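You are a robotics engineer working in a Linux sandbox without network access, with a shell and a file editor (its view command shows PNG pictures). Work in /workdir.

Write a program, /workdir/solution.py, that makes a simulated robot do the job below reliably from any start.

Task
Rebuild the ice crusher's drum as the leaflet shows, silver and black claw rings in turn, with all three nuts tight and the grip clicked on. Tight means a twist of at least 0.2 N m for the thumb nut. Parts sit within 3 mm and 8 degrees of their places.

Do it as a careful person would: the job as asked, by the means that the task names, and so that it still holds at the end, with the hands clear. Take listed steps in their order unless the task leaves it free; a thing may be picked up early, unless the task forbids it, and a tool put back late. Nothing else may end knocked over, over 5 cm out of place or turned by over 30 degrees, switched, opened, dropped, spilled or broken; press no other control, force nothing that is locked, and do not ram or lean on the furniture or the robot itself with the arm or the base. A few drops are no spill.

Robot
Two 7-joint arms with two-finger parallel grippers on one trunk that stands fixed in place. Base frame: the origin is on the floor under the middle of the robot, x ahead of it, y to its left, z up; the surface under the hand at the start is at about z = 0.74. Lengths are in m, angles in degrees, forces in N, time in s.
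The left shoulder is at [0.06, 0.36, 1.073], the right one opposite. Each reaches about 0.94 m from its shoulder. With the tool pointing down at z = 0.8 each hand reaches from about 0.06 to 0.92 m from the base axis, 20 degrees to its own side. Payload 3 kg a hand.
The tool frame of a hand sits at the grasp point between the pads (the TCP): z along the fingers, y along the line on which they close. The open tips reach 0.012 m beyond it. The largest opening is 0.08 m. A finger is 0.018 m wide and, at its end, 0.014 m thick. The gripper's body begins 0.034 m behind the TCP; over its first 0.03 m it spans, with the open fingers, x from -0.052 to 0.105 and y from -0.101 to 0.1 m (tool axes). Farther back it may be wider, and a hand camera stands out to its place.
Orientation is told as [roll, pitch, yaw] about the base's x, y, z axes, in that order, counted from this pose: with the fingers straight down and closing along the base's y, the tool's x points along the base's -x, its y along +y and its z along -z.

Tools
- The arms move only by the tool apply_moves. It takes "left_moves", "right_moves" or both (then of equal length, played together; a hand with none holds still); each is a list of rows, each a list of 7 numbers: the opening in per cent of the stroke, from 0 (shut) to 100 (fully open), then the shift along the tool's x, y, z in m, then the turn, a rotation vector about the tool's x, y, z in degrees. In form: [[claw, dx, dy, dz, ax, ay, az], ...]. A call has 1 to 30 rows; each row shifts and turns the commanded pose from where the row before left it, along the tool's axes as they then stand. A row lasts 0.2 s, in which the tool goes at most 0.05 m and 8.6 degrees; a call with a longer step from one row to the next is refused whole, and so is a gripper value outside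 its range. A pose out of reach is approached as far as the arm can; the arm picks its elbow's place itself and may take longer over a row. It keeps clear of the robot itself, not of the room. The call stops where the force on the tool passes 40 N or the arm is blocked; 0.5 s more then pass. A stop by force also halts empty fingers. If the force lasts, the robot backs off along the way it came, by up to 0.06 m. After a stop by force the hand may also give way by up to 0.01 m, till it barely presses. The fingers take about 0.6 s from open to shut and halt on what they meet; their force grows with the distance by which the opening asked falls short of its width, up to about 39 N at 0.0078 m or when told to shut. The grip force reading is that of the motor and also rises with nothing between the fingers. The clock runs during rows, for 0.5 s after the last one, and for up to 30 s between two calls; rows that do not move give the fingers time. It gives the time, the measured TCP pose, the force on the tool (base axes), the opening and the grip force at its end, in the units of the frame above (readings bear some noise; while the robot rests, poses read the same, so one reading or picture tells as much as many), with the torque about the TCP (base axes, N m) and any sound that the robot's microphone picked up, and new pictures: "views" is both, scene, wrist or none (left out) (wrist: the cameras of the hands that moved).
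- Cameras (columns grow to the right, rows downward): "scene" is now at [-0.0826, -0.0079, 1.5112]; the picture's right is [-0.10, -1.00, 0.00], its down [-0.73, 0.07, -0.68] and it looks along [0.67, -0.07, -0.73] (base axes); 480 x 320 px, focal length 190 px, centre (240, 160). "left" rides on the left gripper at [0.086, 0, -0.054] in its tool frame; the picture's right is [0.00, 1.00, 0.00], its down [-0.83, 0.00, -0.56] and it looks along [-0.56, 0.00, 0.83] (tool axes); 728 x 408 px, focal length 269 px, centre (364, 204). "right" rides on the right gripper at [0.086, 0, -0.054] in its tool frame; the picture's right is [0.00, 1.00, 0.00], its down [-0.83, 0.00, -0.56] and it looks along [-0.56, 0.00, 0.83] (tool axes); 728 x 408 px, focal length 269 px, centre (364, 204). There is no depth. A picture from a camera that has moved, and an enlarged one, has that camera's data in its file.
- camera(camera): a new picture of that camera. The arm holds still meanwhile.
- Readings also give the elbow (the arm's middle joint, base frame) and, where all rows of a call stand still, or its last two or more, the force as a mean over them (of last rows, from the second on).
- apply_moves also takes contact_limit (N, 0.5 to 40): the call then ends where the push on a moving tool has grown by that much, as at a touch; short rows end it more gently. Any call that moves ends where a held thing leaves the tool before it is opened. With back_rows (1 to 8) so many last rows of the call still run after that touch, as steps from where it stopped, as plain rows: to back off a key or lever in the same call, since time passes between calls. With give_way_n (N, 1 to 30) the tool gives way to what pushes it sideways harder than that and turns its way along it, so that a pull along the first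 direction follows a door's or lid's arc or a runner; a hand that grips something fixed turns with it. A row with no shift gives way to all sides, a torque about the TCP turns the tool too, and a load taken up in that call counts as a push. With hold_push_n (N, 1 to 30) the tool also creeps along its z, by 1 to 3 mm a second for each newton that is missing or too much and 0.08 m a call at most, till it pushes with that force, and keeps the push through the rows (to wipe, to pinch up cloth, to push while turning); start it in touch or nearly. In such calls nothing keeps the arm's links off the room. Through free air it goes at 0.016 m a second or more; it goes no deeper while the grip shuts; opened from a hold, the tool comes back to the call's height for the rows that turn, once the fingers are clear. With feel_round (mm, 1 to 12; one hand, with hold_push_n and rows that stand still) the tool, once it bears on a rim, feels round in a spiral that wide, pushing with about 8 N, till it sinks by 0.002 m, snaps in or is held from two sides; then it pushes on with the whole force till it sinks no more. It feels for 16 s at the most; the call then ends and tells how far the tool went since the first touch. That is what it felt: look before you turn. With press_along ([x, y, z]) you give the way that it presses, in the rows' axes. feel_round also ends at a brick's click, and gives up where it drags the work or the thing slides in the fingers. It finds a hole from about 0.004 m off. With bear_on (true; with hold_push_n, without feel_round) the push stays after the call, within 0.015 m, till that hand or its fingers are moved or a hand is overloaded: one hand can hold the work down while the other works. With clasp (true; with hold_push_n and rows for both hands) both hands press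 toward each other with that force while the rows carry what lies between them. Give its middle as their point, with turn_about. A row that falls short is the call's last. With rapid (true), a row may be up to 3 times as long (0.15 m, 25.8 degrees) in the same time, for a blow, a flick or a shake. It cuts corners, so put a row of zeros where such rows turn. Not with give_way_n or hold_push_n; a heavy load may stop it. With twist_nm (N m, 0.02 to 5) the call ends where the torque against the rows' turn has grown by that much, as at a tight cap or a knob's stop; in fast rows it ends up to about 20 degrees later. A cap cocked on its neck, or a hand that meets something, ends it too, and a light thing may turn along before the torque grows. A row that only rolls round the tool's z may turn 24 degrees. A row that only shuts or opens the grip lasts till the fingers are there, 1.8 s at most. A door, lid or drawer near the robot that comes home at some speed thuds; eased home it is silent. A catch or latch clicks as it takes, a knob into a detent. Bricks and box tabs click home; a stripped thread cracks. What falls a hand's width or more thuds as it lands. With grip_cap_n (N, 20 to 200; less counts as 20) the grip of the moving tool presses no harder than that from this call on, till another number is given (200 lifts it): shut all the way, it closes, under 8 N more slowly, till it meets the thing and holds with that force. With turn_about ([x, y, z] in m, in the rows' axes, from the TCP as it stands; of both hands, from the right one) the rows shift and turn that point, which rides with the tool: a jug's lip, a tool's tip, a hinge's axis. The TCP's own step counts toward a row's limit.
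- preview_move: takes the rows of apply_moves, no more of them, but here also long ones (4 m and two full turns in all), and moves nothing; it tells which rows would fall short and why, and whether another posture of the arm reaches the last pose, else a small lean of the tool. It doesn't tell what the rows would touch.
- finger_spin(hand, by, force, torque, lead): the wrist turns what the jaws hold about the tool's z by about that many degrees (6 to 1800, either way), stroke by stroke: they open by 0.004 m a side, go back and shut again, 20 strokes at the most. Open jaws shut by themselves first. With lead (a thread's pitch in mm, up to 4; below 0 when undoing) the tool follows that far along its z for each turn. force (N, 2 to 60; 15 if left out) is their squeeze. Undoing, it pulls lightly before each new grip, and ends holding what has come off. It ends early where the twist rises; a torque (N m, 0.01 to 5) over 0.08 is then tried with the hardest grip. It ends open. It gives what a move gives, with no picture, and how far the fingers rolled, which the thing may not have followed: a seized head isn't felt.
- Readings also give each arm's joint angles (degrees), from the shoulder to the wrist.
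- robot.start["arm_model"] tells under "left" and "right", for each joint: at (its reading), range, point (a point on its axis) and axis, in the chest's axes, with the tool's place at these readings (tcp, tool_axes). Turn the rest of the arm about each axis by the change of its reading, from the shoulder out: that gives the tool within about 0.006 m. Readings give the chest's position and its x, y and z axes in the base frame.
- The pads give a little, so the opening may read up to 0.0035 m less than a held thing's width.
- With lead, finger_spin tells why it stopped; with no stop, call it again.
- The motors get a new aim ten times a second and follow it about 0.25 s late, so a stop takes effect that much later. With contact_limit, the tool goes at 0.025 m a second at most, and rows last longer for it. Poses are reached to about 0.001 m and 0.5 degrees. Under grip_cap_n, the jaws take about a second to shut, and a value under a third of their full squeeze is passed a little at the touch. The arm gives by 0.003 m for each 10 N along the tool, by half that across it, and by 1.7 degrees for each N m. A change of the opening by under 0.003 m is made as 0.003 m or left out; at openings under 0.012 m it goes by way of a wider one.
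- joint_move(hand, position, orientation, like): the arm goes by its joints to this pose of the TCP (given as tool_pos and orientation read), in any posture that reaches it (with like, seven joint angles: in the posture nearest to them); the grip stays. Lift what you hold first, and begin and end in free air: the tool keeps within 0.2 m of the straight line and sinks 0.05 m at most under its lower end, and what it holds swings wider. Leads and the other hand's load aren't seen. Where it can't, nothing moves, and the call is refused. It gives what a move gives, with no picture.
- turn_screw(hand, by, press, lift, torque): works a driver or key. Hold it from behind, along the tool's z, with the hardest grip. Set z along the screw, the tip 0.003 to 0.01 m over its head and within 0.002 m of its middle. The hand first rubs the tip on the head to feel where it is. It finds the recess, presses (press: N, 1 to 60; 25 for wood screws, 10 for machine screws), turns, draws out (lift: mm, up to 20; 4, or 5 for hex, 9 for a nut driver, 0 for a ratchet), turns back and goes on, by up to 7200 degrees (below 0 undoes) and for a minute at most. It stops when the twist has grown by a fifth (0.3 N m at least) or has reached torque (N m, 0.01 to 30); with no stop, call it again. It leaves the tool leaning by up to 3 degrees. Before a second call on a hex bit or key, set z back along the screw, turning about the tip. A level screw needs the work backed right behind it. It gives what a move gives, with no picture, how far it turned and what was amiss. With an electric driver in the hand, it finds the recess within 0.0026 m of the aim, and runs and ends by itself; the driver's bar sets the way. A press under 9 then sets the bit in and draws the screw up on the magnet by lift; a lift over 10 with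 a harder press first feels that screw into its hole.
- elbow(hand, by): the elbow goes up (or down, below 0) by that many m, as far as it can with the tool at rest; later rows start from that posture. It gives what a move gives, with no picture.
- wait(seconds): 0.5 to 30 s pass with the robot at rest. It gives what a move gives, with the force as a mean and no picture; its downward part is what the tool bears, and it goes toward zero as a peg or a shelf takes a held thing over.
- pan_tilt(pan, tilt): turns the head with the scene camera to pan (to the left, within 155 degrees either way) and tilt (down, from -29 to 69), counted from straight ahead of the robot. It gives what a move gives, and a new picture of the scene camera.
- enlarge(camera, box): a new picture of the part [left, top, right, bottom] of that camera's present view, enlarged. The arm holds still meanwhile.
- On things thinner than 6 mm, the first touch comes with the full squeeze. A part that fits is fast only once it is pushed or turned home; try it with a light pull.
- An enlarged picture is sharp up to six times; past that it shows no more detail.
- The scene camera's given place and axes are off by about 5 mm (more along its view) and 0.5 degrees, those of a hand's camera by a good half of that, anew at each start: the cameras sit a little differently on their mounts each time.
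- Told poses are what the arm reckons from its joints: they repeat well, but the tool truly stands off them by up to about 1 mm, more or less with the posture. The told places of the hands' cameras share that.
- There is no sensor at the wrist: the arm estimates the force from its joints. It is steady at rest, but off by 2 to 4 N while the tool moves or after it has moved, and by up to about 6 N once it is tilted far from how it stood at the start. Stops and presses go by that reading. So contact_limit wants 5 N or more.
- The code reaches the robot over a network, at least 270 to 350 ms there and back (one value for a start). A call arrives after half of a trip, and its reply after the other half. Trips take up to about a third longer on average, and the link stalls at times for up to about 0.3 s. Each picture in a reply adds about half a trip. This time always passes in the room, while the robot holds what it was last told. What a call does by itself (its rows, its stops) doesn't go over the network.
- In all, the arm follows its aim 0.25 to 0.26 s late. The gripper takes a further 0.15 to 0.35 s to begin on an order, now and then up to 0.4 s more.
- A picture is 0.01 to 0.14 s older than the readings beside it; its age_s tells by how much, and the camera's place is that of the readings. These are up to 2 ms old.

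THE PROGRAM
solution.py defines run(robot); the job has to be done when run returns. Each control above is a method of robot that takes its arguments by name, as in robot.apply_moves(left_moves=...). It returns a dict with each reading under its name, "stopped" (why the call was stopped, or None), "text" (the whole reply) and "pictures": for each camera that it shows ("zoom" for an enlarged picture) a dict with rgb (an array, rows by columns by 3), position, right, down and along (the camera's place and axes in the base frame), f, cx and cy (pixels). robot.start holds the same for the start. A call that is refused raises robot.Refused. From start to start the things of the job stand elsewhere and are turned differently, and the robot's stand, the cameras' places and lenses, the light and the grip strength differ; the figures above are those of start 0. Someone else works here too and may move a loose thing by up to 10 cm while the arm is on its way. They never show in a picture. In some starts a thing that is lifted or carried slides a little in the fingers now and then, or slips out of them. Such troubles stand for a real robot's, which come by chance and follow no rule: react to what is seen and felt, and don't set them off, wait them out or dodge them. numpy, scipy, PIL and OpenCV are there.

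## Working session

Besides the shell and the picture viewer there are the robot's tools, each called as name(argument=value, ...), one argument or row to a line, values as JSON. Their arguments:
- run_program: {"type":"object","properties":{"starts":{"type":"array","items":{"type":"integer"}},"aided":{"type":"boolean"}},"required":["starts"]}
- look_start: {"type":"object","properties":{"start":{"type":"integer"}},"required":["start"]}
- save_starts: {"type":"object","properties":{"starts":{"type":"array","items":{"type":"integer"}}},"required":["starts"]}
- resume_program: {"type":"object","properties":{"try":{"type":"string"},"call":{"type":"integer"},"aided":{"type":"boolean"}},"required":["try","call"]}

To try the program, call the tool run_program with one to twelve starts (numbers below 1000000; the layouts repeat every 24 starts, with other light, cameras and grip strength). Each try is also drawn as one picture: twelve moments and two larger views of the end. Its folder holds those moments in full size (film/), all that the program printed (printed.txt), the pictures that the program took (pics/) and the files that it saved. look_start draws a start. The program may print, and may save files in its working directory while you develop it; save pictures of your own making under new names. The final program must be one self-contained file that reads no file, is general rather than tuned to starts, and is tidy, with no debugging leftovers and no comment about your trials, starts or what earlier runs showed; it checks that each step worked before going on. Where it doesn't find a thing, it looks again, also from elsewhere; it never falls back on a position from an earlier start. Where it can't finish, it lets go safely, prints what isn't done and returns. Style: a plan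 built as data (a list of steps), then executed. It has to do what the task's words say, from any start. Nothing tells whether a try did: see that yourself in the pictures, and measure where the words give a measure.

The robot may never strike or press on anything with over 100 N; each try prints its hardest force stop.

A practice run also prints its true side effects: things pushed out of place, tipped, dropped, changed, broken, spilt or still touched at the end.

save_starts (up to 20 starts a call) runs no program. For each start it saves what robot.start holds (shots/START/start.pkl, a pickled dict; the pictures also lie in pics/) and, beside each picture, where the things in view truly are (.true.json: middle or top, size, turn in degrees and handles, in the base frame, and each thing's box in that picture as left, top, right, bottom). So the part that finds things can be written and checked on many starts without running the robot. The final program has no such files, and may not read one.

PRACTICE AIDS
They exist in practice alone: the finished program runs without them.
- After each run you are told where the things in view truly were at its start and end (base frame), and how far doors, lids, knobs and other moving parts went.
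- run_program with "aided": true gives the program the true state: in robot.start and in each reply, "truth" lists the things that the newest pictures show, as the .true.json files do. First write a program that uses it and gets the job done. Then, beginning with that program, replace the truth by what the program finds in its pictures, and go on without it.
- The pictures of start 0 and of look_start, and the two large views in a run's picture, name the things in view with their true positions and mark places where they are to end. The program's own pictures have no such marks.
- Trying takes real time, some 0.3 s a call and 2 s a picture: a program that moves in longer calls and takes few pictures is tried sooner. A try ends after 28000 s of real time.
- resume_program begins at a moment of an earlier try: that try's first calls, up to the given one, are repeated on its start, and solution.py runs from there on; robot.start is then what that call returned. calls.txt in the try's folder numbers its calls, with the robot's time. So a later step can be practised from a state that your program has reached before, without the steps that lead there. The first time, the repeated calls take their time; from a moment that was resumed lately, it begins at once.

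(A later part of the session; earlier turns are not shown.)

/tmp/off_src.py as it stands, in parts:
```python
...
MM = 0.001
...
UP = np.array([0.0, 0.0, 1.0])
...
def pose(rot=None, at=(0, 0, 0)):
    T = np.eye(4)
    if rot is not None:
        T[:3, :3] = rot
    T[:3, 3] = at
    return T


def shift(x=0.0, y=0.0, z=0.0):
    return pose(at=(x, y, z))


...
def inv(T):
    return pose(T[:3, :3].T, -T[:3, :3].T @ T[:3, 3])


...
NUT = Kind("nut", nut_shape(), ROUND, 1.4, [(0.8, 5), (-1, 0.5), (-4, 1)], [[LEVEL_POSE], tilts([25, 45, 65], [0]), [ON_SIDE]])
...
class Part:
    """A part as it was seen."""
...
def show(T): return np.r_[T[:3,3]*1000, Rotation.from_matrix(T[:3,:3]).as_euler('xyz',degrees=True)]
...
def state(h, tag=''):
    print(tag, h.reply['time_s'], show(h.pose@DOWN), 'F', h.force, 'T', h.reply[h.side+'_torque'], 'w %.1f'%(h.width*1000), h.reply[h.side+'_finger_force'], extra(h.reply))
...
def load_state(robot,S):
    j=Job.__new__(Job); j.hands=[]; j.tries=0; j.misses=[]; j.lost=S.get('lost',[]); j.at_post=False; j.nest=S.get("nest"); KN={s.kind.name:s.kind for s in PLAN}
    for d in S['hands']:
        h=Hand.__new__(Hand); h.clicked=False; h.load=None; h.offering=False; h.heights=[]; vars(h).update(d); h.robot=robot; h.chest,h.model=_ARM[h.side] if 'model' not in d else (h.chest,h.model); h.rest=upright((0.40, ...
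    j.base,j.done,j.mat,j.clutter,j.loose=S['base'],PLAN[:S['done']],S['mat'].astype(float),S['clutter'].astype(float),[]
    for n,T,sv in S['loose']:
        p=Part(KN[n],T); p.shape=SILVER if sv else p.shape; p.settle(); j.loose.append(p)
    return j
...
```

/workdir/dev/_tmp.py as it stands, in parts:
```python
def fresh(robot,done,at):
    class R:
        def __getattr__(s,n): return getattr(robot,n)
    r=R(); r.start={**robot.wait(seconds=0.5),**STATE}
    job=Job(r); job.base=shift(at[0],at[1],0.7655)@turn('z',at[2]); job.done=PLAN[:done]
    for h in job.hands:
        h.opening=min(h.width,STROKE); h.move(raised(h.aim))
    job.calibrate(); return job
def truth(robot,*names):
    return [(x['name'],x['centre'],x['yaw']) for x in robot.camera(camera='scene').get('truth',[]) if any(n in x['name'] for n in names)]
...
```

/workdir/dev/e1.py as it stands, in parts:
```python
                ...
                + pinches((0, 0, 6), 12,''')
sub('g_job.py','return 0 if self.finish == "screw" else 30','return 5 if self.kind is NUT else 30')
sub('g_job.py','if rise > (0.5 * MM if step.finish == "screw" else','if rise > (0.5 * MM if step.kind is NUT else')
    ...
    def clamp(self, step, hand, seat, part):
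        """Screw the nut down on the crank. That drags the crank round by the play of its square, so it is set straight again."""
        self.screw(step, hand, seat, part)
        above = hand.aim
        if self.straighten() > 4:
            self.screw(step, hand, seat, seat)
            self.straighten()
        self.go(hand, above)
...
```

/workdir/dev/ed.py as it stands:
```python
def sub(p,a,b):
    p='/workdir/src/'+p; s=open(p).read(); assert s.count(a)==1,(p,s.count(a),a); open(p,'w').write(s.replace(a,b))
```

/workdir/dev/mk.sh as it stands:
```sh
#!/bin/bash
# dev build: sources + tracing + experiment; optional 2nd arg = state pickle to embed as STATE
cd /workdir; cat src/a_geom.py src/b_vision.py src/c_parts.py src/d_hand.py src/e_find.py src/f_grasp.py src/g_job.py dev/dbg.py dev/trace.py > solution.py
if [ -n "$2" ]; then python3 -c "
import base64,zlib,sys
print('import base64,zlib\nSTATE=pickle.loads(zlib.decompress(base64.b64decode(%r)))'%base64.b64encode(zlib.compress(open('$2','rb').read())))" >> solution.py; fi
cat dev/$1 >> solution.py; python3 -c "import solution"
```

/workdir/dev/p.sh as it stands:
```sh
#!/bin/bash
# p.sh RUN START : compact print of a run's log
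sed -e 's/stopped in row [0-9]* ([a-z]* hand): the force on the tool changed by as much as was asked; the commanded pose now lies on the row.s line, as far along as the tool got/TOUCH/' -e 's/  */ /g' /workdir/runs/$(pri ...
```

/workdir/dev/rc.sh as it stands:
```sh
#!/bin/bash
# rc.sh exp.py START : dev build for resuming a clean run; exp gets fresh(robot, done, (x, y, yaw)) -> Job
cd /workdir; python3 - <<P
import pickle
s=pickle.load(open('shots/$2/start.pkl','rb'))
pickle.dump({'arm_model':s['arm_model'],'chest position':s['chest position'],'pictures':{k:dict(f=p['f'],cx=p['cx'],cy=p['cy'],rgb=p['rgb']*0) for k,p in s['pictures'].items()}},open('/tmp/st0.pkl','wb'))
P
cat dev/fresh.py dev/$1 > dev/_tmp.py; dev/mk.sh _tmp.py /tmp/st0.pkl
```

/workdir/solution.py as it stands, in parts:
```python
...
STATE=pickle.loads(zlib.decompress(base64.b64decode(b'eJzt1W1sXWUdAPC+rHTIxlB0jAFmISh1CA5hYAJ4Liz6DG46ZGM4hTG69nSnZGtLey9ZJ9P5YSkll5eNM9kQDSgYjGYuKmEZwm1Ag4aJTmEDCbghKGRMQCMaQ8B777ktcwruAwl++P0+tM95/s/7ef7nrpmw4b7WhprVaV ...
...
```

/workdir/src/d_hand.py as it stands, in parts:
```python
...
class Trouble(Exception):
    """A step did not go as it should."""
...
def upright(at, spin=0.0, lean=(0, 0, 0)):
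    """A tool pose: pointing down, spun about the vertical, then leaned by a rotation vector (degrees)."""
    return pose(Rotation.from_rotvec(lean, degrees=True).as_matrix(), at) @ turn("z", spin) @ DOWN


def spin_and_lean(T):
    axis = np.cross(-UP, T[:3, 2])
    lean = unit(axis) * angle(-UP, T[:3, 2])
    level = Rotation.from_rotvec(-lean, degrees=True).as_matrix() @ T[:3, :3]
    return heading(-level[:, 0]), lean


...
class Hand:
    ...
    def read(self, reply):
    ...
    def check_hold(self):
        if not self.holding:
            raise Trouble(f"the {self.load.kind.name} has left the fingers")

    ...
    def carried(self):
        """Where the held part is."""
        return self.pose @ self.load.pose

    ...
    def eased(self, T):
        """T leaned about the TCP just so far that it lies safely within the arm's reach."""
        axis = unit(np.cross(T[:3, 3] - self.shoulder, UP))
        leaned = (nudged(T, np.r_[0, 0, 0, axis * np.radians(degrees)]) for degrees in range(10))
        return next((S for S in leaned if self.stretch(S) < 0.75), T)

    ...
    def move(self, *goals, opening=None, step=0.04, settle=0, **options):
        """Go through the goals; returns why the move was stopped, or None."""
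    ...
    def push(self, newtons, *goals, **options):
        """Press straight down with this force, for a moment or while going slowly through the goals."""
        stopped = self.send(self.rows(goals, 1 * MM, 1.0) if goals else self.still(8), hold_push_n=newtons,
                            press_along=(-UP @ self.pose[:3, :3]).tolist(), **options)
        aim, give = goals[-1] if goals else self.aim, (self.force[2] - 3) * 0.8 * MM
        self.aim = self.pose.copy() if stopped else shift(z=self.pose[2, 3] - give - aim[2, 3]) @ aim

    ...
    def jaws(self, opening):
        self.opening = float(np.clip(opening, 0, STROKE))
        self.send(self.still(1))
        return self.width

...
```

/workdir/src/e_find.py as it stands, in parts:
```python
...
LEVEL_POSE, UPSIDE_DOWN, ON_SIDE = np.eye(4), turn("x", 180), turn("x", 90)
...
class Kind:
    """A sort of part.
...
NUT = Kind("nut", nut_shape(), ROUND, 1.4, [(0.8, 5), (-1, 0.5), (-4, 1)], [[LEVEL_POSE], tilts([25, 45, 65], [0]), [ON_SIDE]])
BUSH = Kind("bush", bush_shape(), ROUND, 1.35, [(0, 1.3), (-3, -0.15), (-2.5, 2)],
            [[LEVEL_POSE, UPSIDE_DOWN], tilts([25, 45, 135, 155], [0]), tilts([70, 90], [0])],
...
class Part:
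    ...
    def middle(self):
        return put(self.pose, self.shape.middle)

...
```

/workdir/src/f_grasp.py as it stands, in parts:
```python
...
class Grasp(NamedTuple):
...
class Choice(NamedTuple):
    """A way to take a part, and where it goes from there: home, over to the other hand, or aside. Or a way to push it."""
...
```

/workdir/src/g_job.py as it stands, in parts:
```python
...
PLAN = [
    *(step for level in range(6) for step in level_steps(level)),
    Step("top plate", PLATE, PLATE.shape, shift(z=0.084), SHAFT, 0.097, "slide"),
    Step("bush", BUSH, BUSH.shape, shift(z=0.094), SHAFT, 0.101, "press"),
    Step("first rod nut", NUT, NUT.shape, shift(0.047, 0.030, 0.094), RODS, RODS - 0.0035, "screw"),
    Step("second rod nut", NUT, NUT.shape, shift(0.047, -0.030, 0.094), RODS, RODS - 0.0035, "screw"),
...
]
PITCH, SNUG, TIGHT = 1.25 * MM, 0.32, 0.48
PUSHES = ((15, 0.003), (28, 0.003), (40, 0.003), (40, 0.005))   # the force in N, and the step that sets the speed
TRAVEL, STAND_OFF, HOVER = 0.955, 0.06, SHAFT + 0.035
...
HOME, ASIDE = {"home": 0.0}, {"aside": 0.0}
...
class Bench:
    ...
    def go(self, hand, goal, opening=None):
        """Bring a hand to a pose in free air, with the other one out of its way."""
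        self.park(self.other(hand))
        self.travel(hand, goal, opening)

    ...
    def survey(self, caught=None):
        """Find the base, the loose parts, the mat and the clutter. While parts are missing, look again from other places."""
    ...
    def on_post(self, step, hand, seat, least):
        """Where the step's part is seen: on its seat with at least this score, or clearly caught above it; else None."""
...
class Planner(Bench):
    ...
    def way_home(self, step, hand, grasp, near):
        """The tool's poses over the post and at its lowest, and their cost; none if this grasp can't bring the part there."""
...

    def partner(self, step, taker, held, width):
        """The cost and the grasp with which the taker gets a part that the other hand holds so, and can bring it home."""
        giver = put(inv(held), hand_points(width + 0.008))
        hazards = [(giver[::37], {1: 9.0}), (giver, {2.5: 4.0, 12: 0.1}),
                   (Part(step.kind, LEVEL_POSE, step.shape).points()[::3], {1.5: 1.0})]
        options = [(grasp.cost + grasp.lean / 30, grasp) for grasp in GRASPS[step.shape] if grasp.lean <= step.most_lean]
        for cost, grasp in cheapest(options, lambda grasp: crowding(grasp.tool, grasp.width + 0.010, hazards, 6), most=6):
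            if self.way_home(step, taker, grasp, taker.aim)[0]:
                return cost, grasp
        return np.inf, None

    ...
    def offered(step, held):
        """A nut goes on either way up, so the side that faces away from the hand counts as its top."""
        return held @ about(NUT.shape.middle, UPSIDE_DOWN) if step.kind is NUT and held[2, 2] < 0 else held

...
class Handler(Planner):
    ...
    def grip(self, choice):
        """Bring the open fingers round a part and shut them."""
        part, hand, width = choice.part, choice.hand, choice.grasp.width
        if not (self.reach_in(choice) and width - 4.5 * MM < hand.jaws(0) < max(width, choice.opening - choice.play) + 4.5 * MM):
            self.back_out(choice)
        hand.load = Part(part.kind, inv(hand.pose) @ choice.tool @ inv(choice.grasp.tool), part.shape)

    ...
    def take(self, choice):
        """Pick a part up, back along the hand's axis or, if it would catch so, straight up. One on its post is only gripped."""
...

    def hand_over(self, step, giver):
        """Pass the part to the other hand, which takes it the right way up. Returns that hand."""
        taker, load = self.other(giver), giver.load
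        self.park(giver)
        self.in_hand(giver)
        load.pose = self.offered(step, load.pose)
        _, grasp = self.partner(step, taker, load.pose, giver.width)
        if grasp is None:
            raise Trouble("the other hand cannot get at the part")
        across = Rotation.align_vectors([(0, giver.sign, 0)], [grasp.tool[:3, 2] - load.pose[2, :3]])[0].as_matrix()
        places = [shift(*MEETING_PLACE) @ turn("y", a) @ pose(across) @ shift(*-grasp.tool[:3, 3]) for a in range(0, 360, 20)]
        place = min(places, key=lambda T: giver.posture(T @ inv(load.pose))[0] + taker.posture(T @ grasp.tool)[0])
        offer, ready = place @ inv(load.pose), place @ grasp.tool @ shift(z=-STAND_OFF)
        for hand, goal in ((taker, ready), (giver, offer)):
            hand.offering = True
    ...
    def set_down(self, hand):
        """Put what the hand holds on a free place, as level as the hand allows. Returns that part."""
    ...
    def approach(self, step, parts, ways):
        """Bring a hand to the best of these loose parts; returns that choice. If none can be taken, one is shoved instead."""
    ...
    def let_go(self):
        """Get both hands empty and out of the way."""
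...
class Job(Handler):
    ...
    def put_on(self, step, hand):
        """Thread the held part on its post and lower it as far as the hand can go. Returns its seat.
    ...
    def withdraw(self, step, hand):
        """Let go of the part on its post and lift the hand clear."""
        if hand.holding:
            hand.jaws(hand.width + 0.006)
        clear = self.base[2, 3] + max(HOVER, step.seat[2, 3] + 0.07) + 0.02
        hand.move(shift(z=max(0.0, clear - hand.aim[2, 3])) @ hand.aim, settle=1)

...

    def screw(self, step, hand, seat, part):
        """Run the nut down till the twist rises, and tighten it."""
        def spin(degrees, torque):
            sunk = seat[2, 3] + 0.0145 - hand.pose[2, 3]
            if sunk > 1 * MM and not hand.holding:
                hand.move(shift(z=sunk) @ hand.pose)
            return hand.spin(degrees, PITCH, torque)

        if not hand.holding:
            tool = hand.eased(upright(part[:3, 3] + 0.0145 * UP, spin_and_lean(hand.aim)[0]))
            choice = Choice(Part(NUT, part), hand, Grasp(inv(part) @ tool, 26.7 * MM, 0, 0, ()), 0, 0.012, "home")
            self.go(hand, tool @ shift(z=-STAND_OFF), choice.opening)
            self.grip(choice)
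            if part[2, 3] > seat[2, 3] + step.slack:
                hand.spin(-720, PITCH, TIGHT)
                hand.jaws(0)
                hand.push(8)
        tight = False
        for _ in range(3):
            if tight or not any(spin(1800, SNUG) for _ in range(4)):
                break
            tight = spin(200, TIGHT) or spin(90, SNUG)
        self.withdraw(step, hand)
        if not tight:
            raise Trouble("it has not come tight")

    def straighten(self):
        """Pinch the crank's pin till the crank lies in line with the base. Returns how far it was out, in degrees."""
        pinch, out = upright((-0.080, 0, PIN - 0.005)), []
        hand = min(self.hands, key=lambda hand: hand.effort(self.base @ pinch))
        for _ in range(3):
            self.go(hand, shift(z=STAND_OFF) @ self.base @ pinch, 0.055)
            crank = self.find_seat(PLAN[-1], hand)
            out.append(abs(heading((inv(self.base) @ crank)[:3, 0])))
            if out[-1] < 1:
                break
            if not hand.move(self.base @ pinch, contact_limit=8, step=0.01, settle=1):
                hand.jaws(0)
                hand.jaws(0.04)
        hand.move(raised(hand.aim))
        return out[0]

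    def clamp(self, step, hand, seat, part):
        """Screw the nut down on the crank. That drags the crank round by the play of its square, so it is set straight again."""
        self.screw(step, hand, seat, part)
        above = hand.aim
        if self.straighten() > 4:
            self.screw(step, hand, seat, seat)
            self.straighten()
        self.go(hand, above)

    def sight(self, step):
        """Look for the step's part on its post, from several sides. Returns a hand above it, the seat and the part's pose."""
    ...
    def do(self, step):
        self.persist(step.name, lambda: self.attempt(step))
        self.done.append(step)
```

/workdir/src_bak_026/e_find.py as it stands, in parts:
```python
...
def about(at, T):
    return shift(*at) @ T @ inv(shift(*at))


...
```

View /tmp/m1.png

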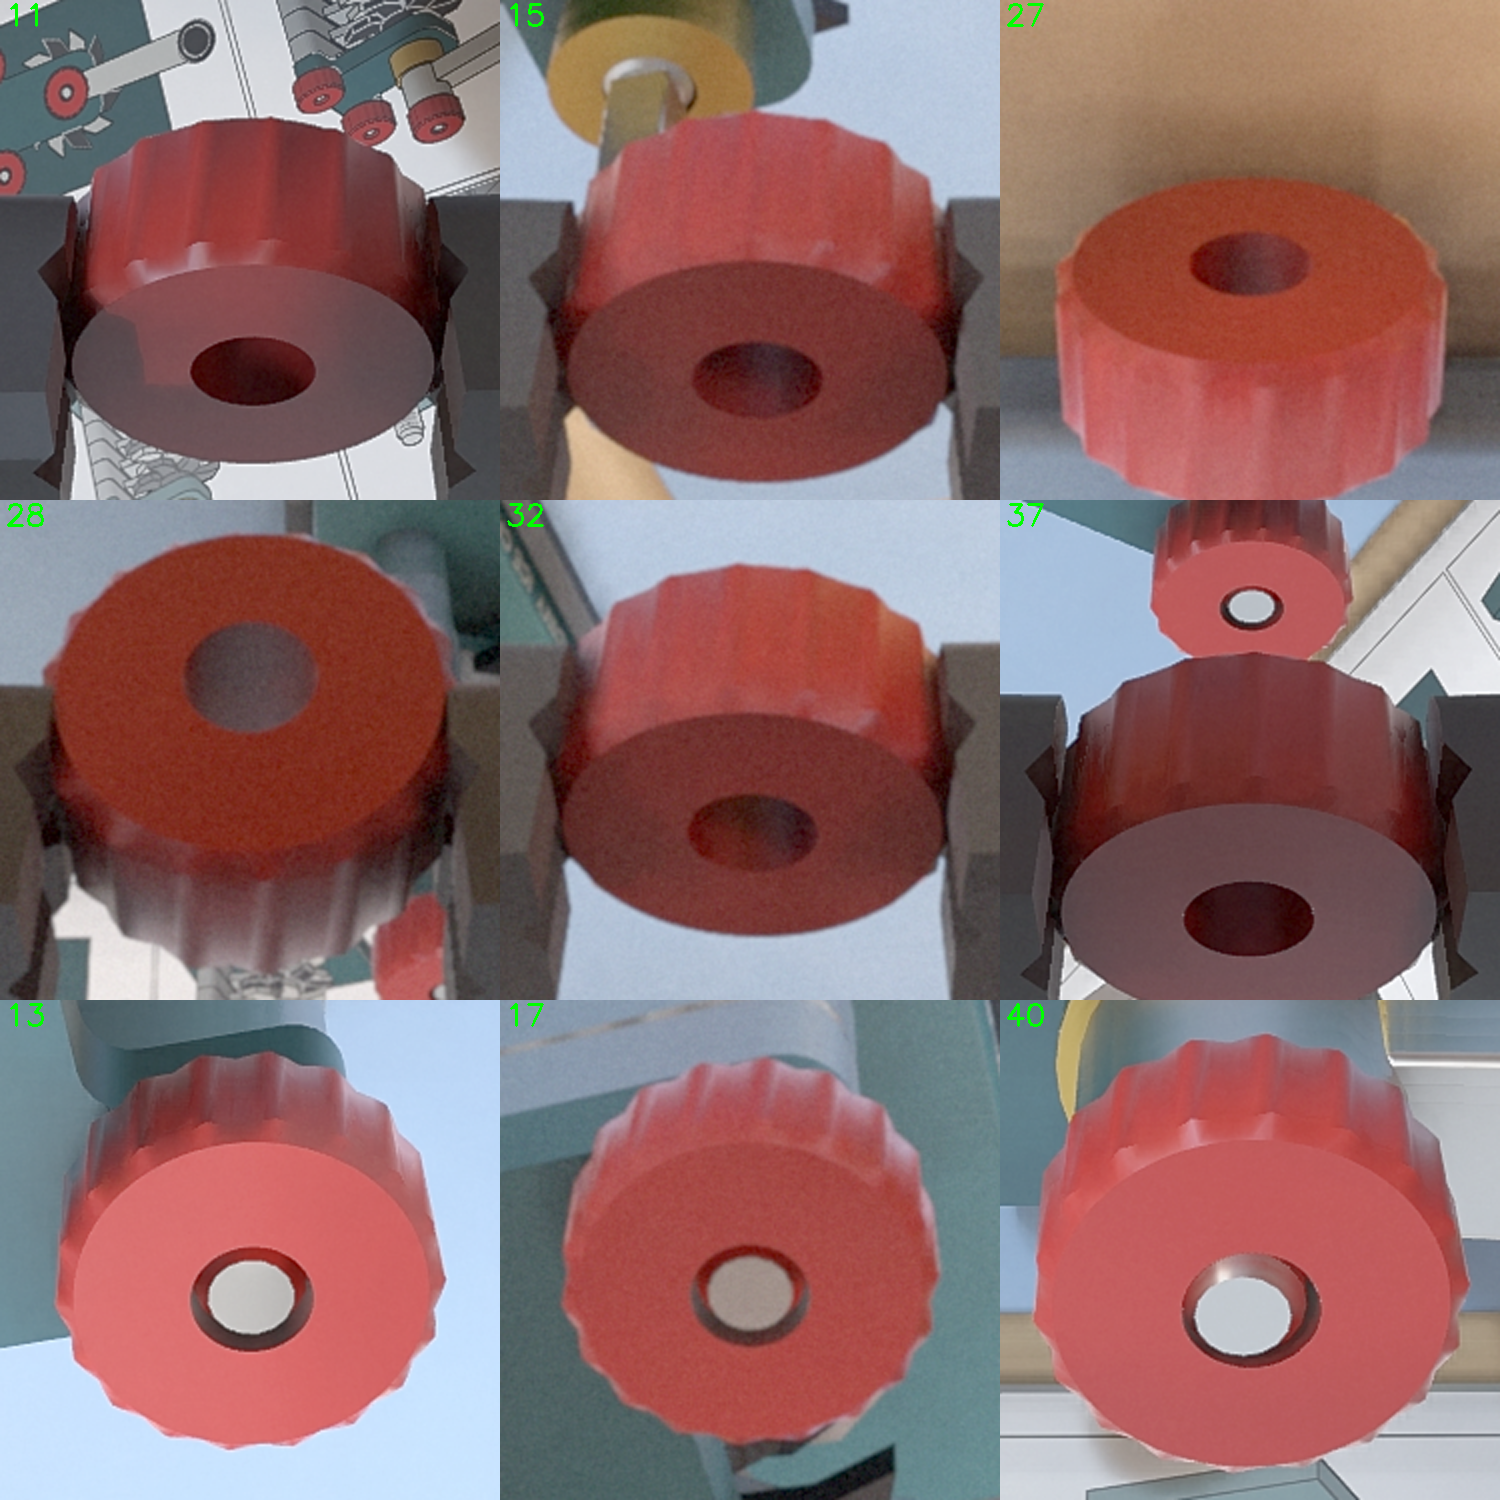

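```bash
cd /workdir && for s in 2 6 8; do echo "== $s"; dev/p.sh 28 $s 170 | grep -a -B14 -A5 -E "on post at (97.2|94.0|94.5)" | tail -22; done; cat dev/rs.sh dev/e3.py
```

```text
== 2
1261s first rod nut: right aside at [716. -46. 767.] spin 75 [15. -4.] in part [-1. -2. 15.] lean 15 skew 0 w 27 open 39 crowd 0.0 
 inspect 0.81 [716.13 -44.76 751.59 -0.24 0.21 -3.12] 
 inhand 0.73 [-2.03 -0.01 -0.06 -0.05 -0.07 -0.49] w 25.6
 ! r 1314s [572.9 -88.2 766.5] F [-0.4 0.2 0.5] w 25.6 TOUCH
1317s set down nut [572.99 -83.82 752. 0. 0. 0. ] tool [ 572. -103.7 824.6 -0.1 -14.9 89.9]
1317s first rod nut: right home at [573. -84. 766.] spin 75 [-0. 0.] in part [ 0. 0. 14.] lean 0 skew 0 w 27 open 39 crowd 0.0 
 inspect 0.71 [571.52 -85.6 751.54 -0.56 0.21 -1.64] 
 inhand 0.77 [-1.9 -0.43 -0.52 0.07 -0.14 -0.87] w 26.2
 base 0.66 [707.43 61.84 765.26 0.2 -0.28 -90.07]
 ! r 1340s [736.9 13.3 885.6] F [ 0.1 -0.1 -0.8] w 26.2 TOUCH
 push 10 {} [736.9 13.3 885.6] -> [737.4 13.9 885.6] [-2.4 -1.5 9.8] 
 ! r 1344s [736.8 13.5 884.5] F [ 0.3 0.4 -0.6] w 25.9 TOUCH
 push 8 {'twist_nm': 0.4} [736.8 13.5 884.5] -> [737.4 15. 877.5] [1.2 3.5 7.4] 
 ! short r 1350s [737.5 15. 877.1 -0.5 0.1 74.9] goal [737.4 15. 874.37 -0.5 0.2 74.9 ] [ 20.7 56. 13.9 61.9 -13.4 63.2 -40.3] 
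 on post at 97.2
 spin 1415s [737.4 16.6 876.6] [-0.03, 0.11, 0.03] fingers rolled: 630.0 strokes: 7
 spin 1478s [737.3 17. 877.9] [-0.07, 0.09, 0.1] fingers rolled: 880.0 strokes: 6
 spin 1542s [738.1 16.2 879.4] [-0.21, 0.21, -0.1] fingers rolled: 900.0 strokes: 6
 spin 1605s [737.5 17.2 880.4] [-0.15, 0.24, -0.02] fingers rolled: 900.0 strokes: 6
 check 0.69 [-0.35 -0.59 -0.98 0.71 0.22 -1.19]
== 6
938s comb 2: right home at [708. -90. 800.] spin 90 [29. 1.] in part [11. -0. 17.] lean 30 skew 0 w 76 open 80 crowd 0.7 
--
 base 0.65 [709.06 -34.02 765.68 0.05 -0.46 -89.57]
 check 0.14 [-1.45 0.44 1.69 1.44 16.38 -0.5 ]
 base 0.65 [709.51 -32.17 766.52 0.17 -0.34 -89.48]
 check 0.11 [ 0.64 -0.02 3.31 2.38 -20.35 -0.3 ]
survey 2374s [709.23 -31.7 765.76 0. 0. -89.48] 5 of 5 dark [] 
 NEW nut [ 238. -103. -8.] tilt 0 m0.25
2374s first rod nut: right home at [ 609. -271. 766.] spin 60 [-0. 0.] in part [ 0. 0. 14.] lean 0 skew 0 w 27 open 39 crowd 0.0 
 inspect 0.63 [ 608.06 -271.81 751.79 -0.41 0.17 0.04] 
 inhand 0.80 [ 1.57 0.57 -0.14 -0.04 -0.23 0.47] w 25.7
 base 0.64 [709.13 -32.15 765.57 0.04 0.14 -89.4 ]
 ! r 2427s [740.2 -78.5 884.6] F [-1.1 1.7 3.2] w 25.7 TOUCH
 push 10 {} [740.2 -78.5 884.6] -> [740.4 -78.9 884.2] [-4.6 -1.3 10.1] 
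 ! r 2431s [740.5 -78.6 883.2] F [-0.4 1.1 0.8] w 25.7 TOUCH
 push 8 {'twist_nm': 0.4} [740.5 -78.6 883.2] -> [739.9 -79.3 873.3] [-2.9 -2.7 7.8] 
 on post at 94.0
 spin 2501s [739. -81.5 876.7] [0.03, -0.22, -0.01] fingers rolled: 1060.0 strokes: 7
 spin 2563s [738.8 -80.5 877.8] [-0.22, -0.1, 0.05] fingers rolled: 890.0 strokes: 6
 spin 2627s [738.7 -81.4 876.8] [-0.16, 0.27, 0.13] fingers rolled: 900.0 strokes: 6
 spin 2690s [739.2 -82.3 878.2] [-0.1, -0.18, 0.13] fingers rolled: 900.0 strokes: 6
 check 0.70 [ 0.11 0.42 -0.53 -0.84 0.17 0.02]
== 8
1587s first rod nut: right aside at [ 676. -168. 773.] spin 90 [30. -0.] in part [ 0. 2. 15.] lean 15 skew 0 w 27 open 39 crowd 6.1 
 inspect 0.77 [ 677.32 -160.07 760.03 40.42 3.37 -4.17] 
1625s first rod nut: NO CHOICE
first rod nut: there is no way to get at the nut
survey 1678s [707.56 -82.36 765.93 0. 0. -89.99] 5 of 5 dark []
1678s first rod nut: right aside at [ 676. -168. 773.] spin 89 [30. -1.] in part [ 0. 2. 15.] lean 15 skew 0 w 27 open 39 crowd 5.4 
 inspect 0.74 [ 677.16 -160.46 760.23 40.46 0.55 -0.1 ] 
 inhand 0.76 [ 0.54 -0.03 -1.02 -0.26 0.35 0.58] w 26.0
 ! r 1735s [ 553.9 -186.9 766.5] F [-0.8 1.2 0.3] w 26.0 TOUCH
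1738s set down nut [ 553.87 -189.49 752. 0. 0. -0. ] tool [ 554.1 -171.3 824.7 0.1 14.9 89.8]
1738s first rod nut: right home at [ 554. -189. 766.] spin 60 [-0. -0.] in part [ 0. 0. 14.] lean 0 skew 0 w 27 open 39 crowd 0.0 
 inspect 0.69 [ 552.87 -188.08 751.52 -0.55 0.32 -0.25] 
 inhand 0.81 [ 0.5 0.19 -0.19 0.08 -0.05 -0.37] w 26.0
 base 0.77 [706.7 -84.84 765.28 -0.19 -0.35 -90.02]
 on post at 94.5
 spin 1826s [ 737.5 -131.6 874. ] [0.16, -0.11, -0.08] fingers rolled: 1060.0 strokes: 7
 spin 1889s [ 738. -131.6 873.7] [-0.11, -0.22, -0.06] fingers rolled: 900.0 strokes: 6
 spin 1952s [ 737.1 -132.7 874.2] [0.1, -0.01, -0.16] fingers rolled: 900.0 strokes: 6
 spin 2015s [ 738. -131.9 873.7] [0.02, -0.08, -0.09] fingers rolled: 900.0 strokes: 6
 check 0.68 [-1.15 0.65 -1.75 0.12 -0.19 0.05]
#!/bin/bash
# rs.sh exp.py RUN TAG : build for a resume and tell the call number
cd /workdir; d=$(ls -d runs/$(printf %03d $2)_start${4:-*} | head -1); dev/mk.sh $1 $d/state_$3.pkl
python3 - <<P
import pickle
t=pickle.load(open('$d/state_$3.pkl','rb'))['t']
L=[l.split() for l in open('$d/calls.txt') if l[0].isdigit()]
k=min(range(len(L)),key=lambda i:abs(float(L[i][1])-t))
while k+1<len(L) and L[k+1][3] in('enlarge','camera'): k+=1
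print('$d',t,L[k])
P
def run(robot):
    job=load_state(robot,STATE)
    try:
        for step in PLAN[len(job.done):]: job.do(step)
    except Trouble as t: print('STOPPED',t)
    job.let_go()
```

```bash
cd /workdir && for d in runs/031_start* runs/030_start* runs/029_start*; do echo -n "$d: "; awk '$1+0>0{ if($4=="finger_spin") {printf "%d ", $2-t; s=1} else if (s && $4=="enlarge") {printf "| "; s=0}; t=$2}' $d/calls.txt; echo; done
cat > dev/x4.py <<'EOF'
def run(robot):
    job=load_state(robot,STATE); step=PLAN[17]
    def lift(hand):
        hand.move(shift(z=0.03)@hand.aim,step=0.005,contact_limit=15,settle=1); state(hand,'lifted'); hand.check_hold()
    hand,seat,part=job.sight(step)
    tool = hand.eased(upright(part[:3, 3] + 0.0145 * UP, spin_and_lean(hand.aim)[0]))
    choice = Choice(Part(NUT, part), hand, Grasp(inv(part) @ tool, 26.7 * MM, 0, 0, ()), 0, 0.012, "home")
    job.go(hand, tool @ shift(z=-STAND_OFF), choice.opening); job.grip(choice)
    for k in range(2):
        lift(hand); job.put_on(step,hand)
        if hand.carried[2,3]>seat[2,3]+0.003: print('ENGAGED same way up'); break
    else:
        lift(hand); hand=job.hand_over(step,hand); print('flipped')
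        seat=job.put_on(step,hand)
    job.clamp(step,hand,seat,hand.carried); print(truth(robot,'crank','thumb'))
    print(job.on_post(step,hand,seat,0.5))
    job.done.append(step); job.do(PLAN[18]); job.let_go()
EOF
dev/rs.sh x4.py 35 17_t1
```

```text
runs/031_start12: 
runs/031_start13: 64 63 24 20 12 | 66 64 23 11 21 | 64 62 25 21 20 | 
runs/031_start14: 67 65 40 16 | 67 64 38 15 | 67 66 36 15 | 
runs/031_start15: 66 62 23 13 | 66 63 22 29 13 | 65 62 34 13 | 
runs/031_start16: 67 64 23 15 | 66 65 22 12 | 64 63 26 13 | 
runs/031_start17: 66 63 48 12 | 65 63 47 13 | 66 62 26 15 | 
runs/030_start26: 66 64 24 12 | 64 63 22 13 | 65 63 34 12 | 
runs/030_start28: 65 63 22 20 12 | 64 63 24 20 23 | 64 63 25 20 20 | 
runs/030_start29: 65 63 23 11 21 | 64 62 23 11 19 | 64 63 25 20 13 | 
runs/030_start30: 66 63 34 20 13 | 66 63 21 21 12 | 66 64 25 20 13 | 
runs/030_start31: 65 64 21 21 13 | 65 63 24 21 24 | 64 64 25 20 13 | 
runs/030_start32: 65 64 21 13 | 65 62 21 13 | 65 63 25 12 | 
runs/029_start0: 64 62 22 13 | 66 62 22 13 | 65 62 34 12 | 
runs/029_start1: 65 63 23 13 | 66 63 22 40 12 | 66 63 34 14 | 
runs/029_start10: 64 62 22 20 12 | 65 62 23 12 21 | 64 62 25 21 12 | 
runs/029_start11: 66 63 23 13 | 66 62 24 13 | 64 62 35 13 | 
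runs/029_start3: 65 63 22 20 12 | 65 62 21 21 16 | 65 63 25 20 20 | 
runs/029_start9: 66 63 22 12 | 66 63 22 12 | 64 63 25 14 | 
runs/035_start12 2879.0 ['1189', '2879.0', 's', 'apply_moves']
```

resume_program(
  try="035_start12",
  call=1189,
  aided=true,
)

```text
start 12: the program crashed; ended at 2644 s after 1 calls; force stops 8, the hardest at 66 N; side effects: drum frame is still touched; picture: runs/036_start12/film.png
truly, at the start (base frame, m): silver claw ring middle [0.588, 0.376, 0.759], turned 44.0 degrees; comb piece middle [0.57, -0.162, 0.759], turned 78.0 degrees; black claw ring middle [0.713, 0.287, 0.759], turned 112.0 degrees; comb piece middle [0.614, -0.231, 0.759], turned -94.0 degrees; silver claw ring middle [0.861, 0.363, 0.759], turned -124.0 degrees; comb piece middle [0.651, -0.053, 0.759], turned -135.0 degrees; black claw ring middle [0.592, 0.248, 0.759], turned -159.0 degrees; comb piece middle [0.718, -0.231, 0.759], turned -88.0 degrees; silver claw ring middle [0.82, 0.255, 0.759], turned -22.0 degrees; comb piece middle [0.822, -0.159, 0.759], turned -86.0 degrees; black claw ring middle [0.71, 0.407, 0.759], turned -79.0 degrees; comb piece middle [0.82, -0.273, 0.759], turned 34.0 degrees; top plate middle [0.813, -0.065, 0.757], turned 96.0 degrees; brass bush middle [0.504, -0.031, 0.751], turned -123.0 degrees; crank arm middle [0.538, 0.126, 0.75], turned 86.0 degrees; thumb nut middle [0.559, -0.01, 0.753], turned -90.0 degrees
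truly, at the end (base frame, m): silver claw ring middle [0.759, 0.064, 0.801], turned -90.0 degrees; comb piece middle [0.758, 0.029, 0.801], turned -90.0 degrees; black claw ring middle [0.759, 0.065, 0.815], turned 90.0 degrees; comb piece middle [0.759, 0.029, 0.815], turned -90.0 degrees; silver claw ring middle [0.759, 0.065, 0.829], turned -150.0 degrees; comb piece middle [0.759, 0.029, 0.787], turned -89.0 degrees; black claw ring middle [0.759, 0.064, 0.787], turned -90.0 degrees; comb piece middle [0.758, 0.029, 0.843], turned -90.0 degrees; silver claw ring middle [0.759, 0.065, 0.773], turned -90.0 degrees; comb piece middle [0.758, 0.028, 0.773], turned -90.0 degrees; black claw ring middle [0.759, 0.065, 0.843], turned 148.0 degrees; comb piece middle [0.758, 0.028, 0.829], turned -90.0 degrees; top plate middle [0.759, 0.047, 0.855], turned -90.0 degrees; brass bush middle [0.759, 0.065, 0.862], turned -137.0 degrees; crank arm middle [0.457, 0.346, 0.755], turned 88.0 degrees; thumb nut middle [0.559, -0.01, 0.753], turned -90.0 degrees
   ! l 2644s [678.3  69.  858. ] F [-1.   7.3  2.8] w 49.8 stopped in row 2 (left hand): the force on the tool passed its limit at 51 N (the readings are from after the stop); the commanded pose is now the measured one
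Traceback (most recent call last):
  File "solution.py", line 2283, in run
    hand,seat,part=job.sight(step)
                   ~~~~~~~~~^^^^^^
  File "solution.py", line 2069, in sight
    self.go(hand, hand.eased(upright((*place[:2], self.base[2, 3] + 0.2), spin)), 0.05)
    ~~~~~~~^^^^^^^^^^^^^^^^^^^^^^^^^^^^^^^^^^^^^^^^^^^^^^^^^^^^^^^^^^^^^^^^^^^^^^^^^^^^
  File "solution.py", line 1354, in go
    self.travel(hand, goal, opening)
    ~~~~~~~~~~~^^^^^^^^^^^^^^^^^^^^^
  File "solution.py", line 1345, in travel
    unhindered(hand.sweep(*([goal] if distance < 0.02 and degrees < 10 else self.route(hand, goal)), opening=opening))
    ~~~~~~~~~~^^^^^^^^^^^^^^^^^^^^^^^^^^^^^^^^^^^^^^^^^^^^^^^^^^^^^^^^^^^^^^^^^^^^^^^^^^^^^^^^^^^^^^^^^^^^^^^^^^^^^^^^
  File "solution.py", line 1304, in unhindered
    raise Trouble(f"the hand was stopped on its way: {stopped}")
<run_path>.Trouble: the hand was stopped on its way: stopped in row 2 (left hand): the force on the tool passed its limit at 51 N (the readings are from after the stop); the commanded pose is now the measured one
```

```bash
cd /workdir && sed -n 75,135p src/e_find.py
```

```text
            [about((0, 0, 0.002), UPSIDE_DOWN)])
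GRIP = Kind("grip", grip_shape(), ROUND, 1.35, [(-0.4, 0.7), (-0.7, 0.4), (-7, -0.6)],
            [[ON_SIDE], tilts([68, 112], [0]), [LEVEL_POSE, UPSIDE_DOWN]], [about((0, 0, 0.02), UPSIDE_DOWN)])


class Sheet:
    """A view's edge directions and colours on level planes at and above a place, less the edges of the given parts."""

    def __init__(self, view, place, extents, parts):
        self.view, self.floor, self.rim = view, place[2], int(0.1 / CELL)
        axes = [middle + np.arange(-extent, extent, CELL) for middle, extent in zip(place, extents)]
        self.spots = np.stack(np.meshgrid(*axes, indexing="ij"), -1)
        self.planes, self.tints, self.side = {}, {}, view.eye - place if max(extents) < 0.2 else UP
        things = [(part.shape, part.pose) for part in parts] + [(CLEATS, part.pose) for part in parts if part.kind is STAND]
        outlines = [put(T, Edges(shape, T, view, 0, most=2000).points) for shape, T in things]
        self.explained = cv2.GaussianBlur(view.covered(np.vstack([np.zeros((0, 3)), *outlines]), 1), (0, 0), 0.8) * 255

    def pixels(self, level):
        height = np.full((*self.spots.shape[:2], 1), self.floor + level * LEVEL)
        return self.view.project(np.concatenate([self.spots, height], -1))

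    def edges(self, level):
        if level not in self.planes:
            pixels = self.pixels(level)
            field = edge_field(sample(self.view.smooth(0.7), pixels), 0.7) * self.view.within(pixels)[..., None]
            known = edge_field(sample(self.explained, pixels), 1.0)
            field *= np.clip(1.3 - 2 * (unit(field) * known).sum(2, keepdims=True), 0, 1).astype(np.float32)
            self.planes[level] = [np.pad((100 * field @ np.float32([np.cos(a), -np.sin(a)])).astype(np.int16), self.rim)
                                  for a in np.arange(BINS) * 2 * np.pi / BINS]
        return self.planes[level]

    def tinted(self, kind):
        if kind not in self.tints:
            colours = sample(self.view.colours, self.pixels(2))
            fits = ((colours > kind.tint[0]) & (colours < kind.tint[1])).all(2)
            self.tints[kind] = np.pad(200 * (fits.astype(np.int16) - 1), self.rim)
        return self.tints[kind]

    def matches(self, kind, stage, most):
        """The best places, as (score, pose), for this kind in each lie of one stage."""
        rows, columns = self.spots.shape[:2]
        for stencil in kind.stencils(stage):
            best, best_spin = np.zeros((rows, columns), np.int16), np.zeros((rows, columns))
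            for spin in stencil.spins:
                points, directions = stencil.edges((put(turn("z", spin), SIDES) @ self.side).argmax())
                cells = np.rint(put(turn("z", spin), np.vstack([points, stencil.inner]))[:, :2] / CELL).astype(int) + self.rim
                bins = np.rint((directions + np.radians(spin)) / np.pi * BINS).astype(int) % BINS
                layers = [self.edges(level)[k] for level, k in zip(np.rint(points[:, 2] / LEVEL).astype(int), bins)]
                layers += [self.tinted(kind)] * len(stencil.inner)
                total = np.zeros_like(best)
                for layer, (i, j) in zip(layers, cells):
                    total += layer[i:i + rows, j:j + columns]
                best_spin[total > best] = spin
                np.maximum(best, total, out=best)
            for _ in range(most):
                i, j = np.unravel_index(best.argmax(), best.shape)
                if best[i, j] > 700:
                    yield best[i, j] / 4800, shift(*self.spots[i, j], self.floor) @ turn("z", best_spin[i, j]) @ stencil.pose
                cv2.circle(best, (int(j), int(i)), int(12 * MM / CELL), 0, -1)
```

```bash
cd /workdir && sed -n 135,215p src/e_find.py
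```

```text
class Part:
    """A part as it was seen."""

    def __init__(self, kind, T, shape=None, merit=0.0):
        self.kind, self.pose, self.shape, self.merit, self.darkest = kind, T, shape or kind.shape, merit, 0.0

    @property
    def middle(self):
        return put(self.pose, self.shape.middle)

    def shade(self, view):
        """How bright a ring's claws are against the mat."""
        claws = ngon(0.021, 6, 27 + 30 * (self.shape is SILVER)) @ np.eye(2, 3) + 0.004 * UP
        return np.median(sample(view.colours, view.project(put(self.pose, claws)))[:, 2])

    def dye(self, black):
        """Make this a black or a silver ring: their claws stand differently to the bore."""
        shape = BLACK if black else SILVER
        if self.kind is RING and shape is not self.shape:
            self.pose, self.shape = self.pose @ turn("z", 30), shape

    def points(self):
        return put(self.pose, np.vstack([self.shape.bulk, self.shape.points[::5]]))

    @property
    def foot(self):
        points = put(self.pose, self.shape.points)
        return points[points[:, 2].argmin()]

    def settle(self):
        """Stand the part on the table or on the mat. A round one is spun till its x axis is level."""
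        foot = self.foot[2]
        if foot < TABLE + MAT + 5 * MM:
            self.pose = shift(z=TABLE + MAT * (foot > TABLE + MAT / 2) - foot) @ self.pose
        if self.kind.period == ROUND:
            across = np.cross(UP, self.pose[:3, 2])
            self.pose = self.pose @ turn("z", heading((across if across @ across > 0.02 else (1, 0, 0)) @ self.pose[:3, :3]))

    def overlaps(self, other):
        if np.linalg.norm(self.middle - other.middle) > self.shape.radius + other.shape.radius:
            return False
        distances = cKDTree(other.points() * (1, 1, 0.4)).query(self.points() * (1, 1, 0.4))[0]
        cleat = other.kind is STAND and self.middle[2] < other.pose[2, 3] - 2 * MM and (distances < NEST).mean() > 0.7
        return cleat or (distances < 1.8 * MM).mean() > 0.35


def clear_views(views, point):
    """The views that show the point, the nearest first."""
    showing = [view for view in views if view.within(view.project(point), 15) and not view.blocked(point[None])[0]]
    return sorted(showing, key=lambda view: np.linalg.norm(view.eye - point))


def levelled(T, pivot, may_lie=True):
    """T turned about the pivot till its axis is upright or, if it may and that is nearer, level."""
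    axis = T[:3, 2]
    aim = unit(axis * (1, 1, 0) if may_lie and abs(axis[2]) < 0.7 else np.copysign(UP, axis[2]))
    return about(pivot, pose(Rotation.align_vectors([aim], [axis])[0].as_matrix())) @ T


def best_lie(shape, starts, views, ranges, reaches):
    """The best fit from any of the starts. A tilted pose has to fit clearly better than a level one."""
    def fitted(T, tilt):
        start = aligned(shape, T, views, ranges, step=reaches[0] / 2.5)
        return Fit(shape, start, views, spread(5, tilt, 6, ranges[2] + 0.4), reaches, most=200)

    free = max((fitted(T, 0.4 if shape is BASE and T is not starts[0] else 7) for T in starts), key=lambda fit: fit.score)
    level = levelled(free.pose, put(free.pose, shape.middle))
    if apart(level, free.pose)[1] > 16:
        return free
    return max(fitted(level, 0.4), free, key=lambda fit: fit.score - 0.05 * (fit is free))


def three_views(views, point):
    """The nearest view of the point and two from farther off; none if fewer than two show it."""
    showing = clear_views(views, point)
    return [showing[0], *showing[1:5][-2:]] if len(showing) > 1 else []


def resting(part, others):
    """Whether the part lies on the table, on the mat or on one of the others."""
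```

```bash
cd /workdir/dev && cat > _e.py <<'EOF'
from ed import sub
sub('e_find.py','''        """Stand the part on the table or on the mat. A round one is spun till its x axis is level."""
        foot = self.foot[2]
''','''        """Stand the part on the table or on the mat. A round one is spun till its x axis is level."""
        if self.kind is NUT and self.pose[2, 2] < -0.5:
            self.pose = self.pose @ NUT_TURNED_OVER
        foot = self.foot[2]
''')
sub('e_find.py','''BUSH = Kind("bush",''','''NUT_TURNED_OVER = about(NUT.shape.middle, UPSIDE_DOWN)      # its faces look alike, though only one takes the thread
BUSH = Kind("bush",''')
sub('g_job.py','''        """A nut goes on either way up, so the side that faces away from the hand counts as its top."""
        return held @ about(NUT.shape.middle, UPSIDE_DOWN) if''','''        """Of a nut, the face that points away from the hand counts as its top."""
        return held @ NUT_TURNED_OVER if''')
sub('g_job.py','''    def partner(self, step, taker, held, width):
        """The cost and the grasp with which the taker gets a part that the other hand holds so, and can bring it home."""''',
'''    def partner(self, step, taker, held, width, homeward=True):
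        """The cost and the grasp with which the taker gets a part that the other hand holds so, and can bring it home."""''')
sub('g_job.py','if self.way_home(step, taker, grasp, taker.aim)[0]:','if not homeward or self.way_home(step, taker, grasp, taker.aim)[0]:')
sub('g_job.py','def hand_over(self, step, giver):','def hand_over(self, step, giver, homeward=True):')
sub('g_job.py','_, grasp = self.partner(step, taker, load.pose, giver.width)','_, grasp = self.partner(step, taker, load.pose, giver.width, homeward)')
s=open('../src/g_job.py').read()
a=s.index('    def screw(self'); b=s.index('    def straighten(self')
s=s[:a]+'''    def grip_nut(self, hand, nut):
        """Take hold of a nut that sits on its post in this pose."""
        tool = hand.eased(upright(nut[:3, 3] + NUT_HOLD * UP, spin_and_lean(hand.aim)[0]))
        choice = Choice(Part(NUT, nut), hand, Grasp(inv(nut) @ tool, 26.7 * MM, 0, 0, ()), 0, 0.012, "home")
        self.go(hand, tool @ shift(z=-STAND_OFF), choice.opening)
        self.grip(choice)

    def tighten(self, step, hand, seat):
        """Run the nut in the fingers down till the twist rises, and tighten it."""
        def spin(degrees, torque):
            sunk = seat[2, 3] + NUT_HOLD - hand.pose[2, 3]
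            if sunk > 1 * MM and not hand.holding:
                hand.move(shift(z=sunk) @ hand.pose)
            return hand.spin(degrees, PITCH, torque)

        tight = False
        for _ in range(3):
            if tight or not any(spin(1800, SNUG) for _ in range(4)):
                break
            tight = spin(200, TIGHT) or spin(90, SNUG)
        self.withdraw(step, hand)
        if not tight:
            raise Trouble("it has not come tight")

    def screw(self, step, hand, seat, part):
        """Screw the nut on. One left from an earlier try is undone first; if it lifts off its seat, it took no thread that way up."""
        if not hand.holding:
            self.grip_nut(hand, part)
            hand.spin(-720, PITCH, TIGHT)
            if hand.holding and part[2, 3] < seat[2, 3] + step.slack:
                hand.move(shift(z=0.03) @ hand.aim, step=0.01)
                self.set_down(self.hand_over(step, hand, homeward=False))
                raise Trouble("it took no thread and has been turned over")
            hand.jaws(0)
            hand.push(8)
        self.tighten(step, hand, seat)

'''+s[b:]
open('../src/g_job.py','w').write(s)
sub('g_job.py','''            self.screw(step, hand, seat, seat)
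''','''            self.grip_nut(hand, seat)
            self.tighten(step, hand, seat)
''')
sub('g_job.py','PITCH, SNUG, TIGHT = 1.25 * MM, 0.32, 0.48','PITCH, SNUG, TIGHT, NUT_HOLD = 1.25 * MM, 0.32, 0.48, 14.5 * MM')
EOF
python3 _e.py; cd ..; cat > dev/x4.py <<'EOF'
def run(robot):
    job=fresh(robot,14,(0.758,0.064,-90))
    job.survey()
    step=PLAN[14]
    flat=[p for p in job.loose if p.kind is NUT and p.pose[2,2]>0.9]
    nut=min(flat,key=lambda p:p.middle[1])
    choice=job.approach(step,[nut],ASIDE); job.take(choice)
    nut=job.set_down(job.hand_over(step,choice.hand,False)); print('FLIPPED a good nut',show(nut.pose))
    job.loose=[p for p in job.loose if p.kind is not NUT or p is nut]
    try:
        for step in PLAN[14:]:
            job.do(step); print(step.name,'DONE',truth(robot,'crank'))
            if step is PLAN[14]: job.survey()
    except Trouble as t: print('TROUBLE',t)
    job.let_go()
EOF
dev/rc.sh x4.py 12
```

```text
(no output)
```

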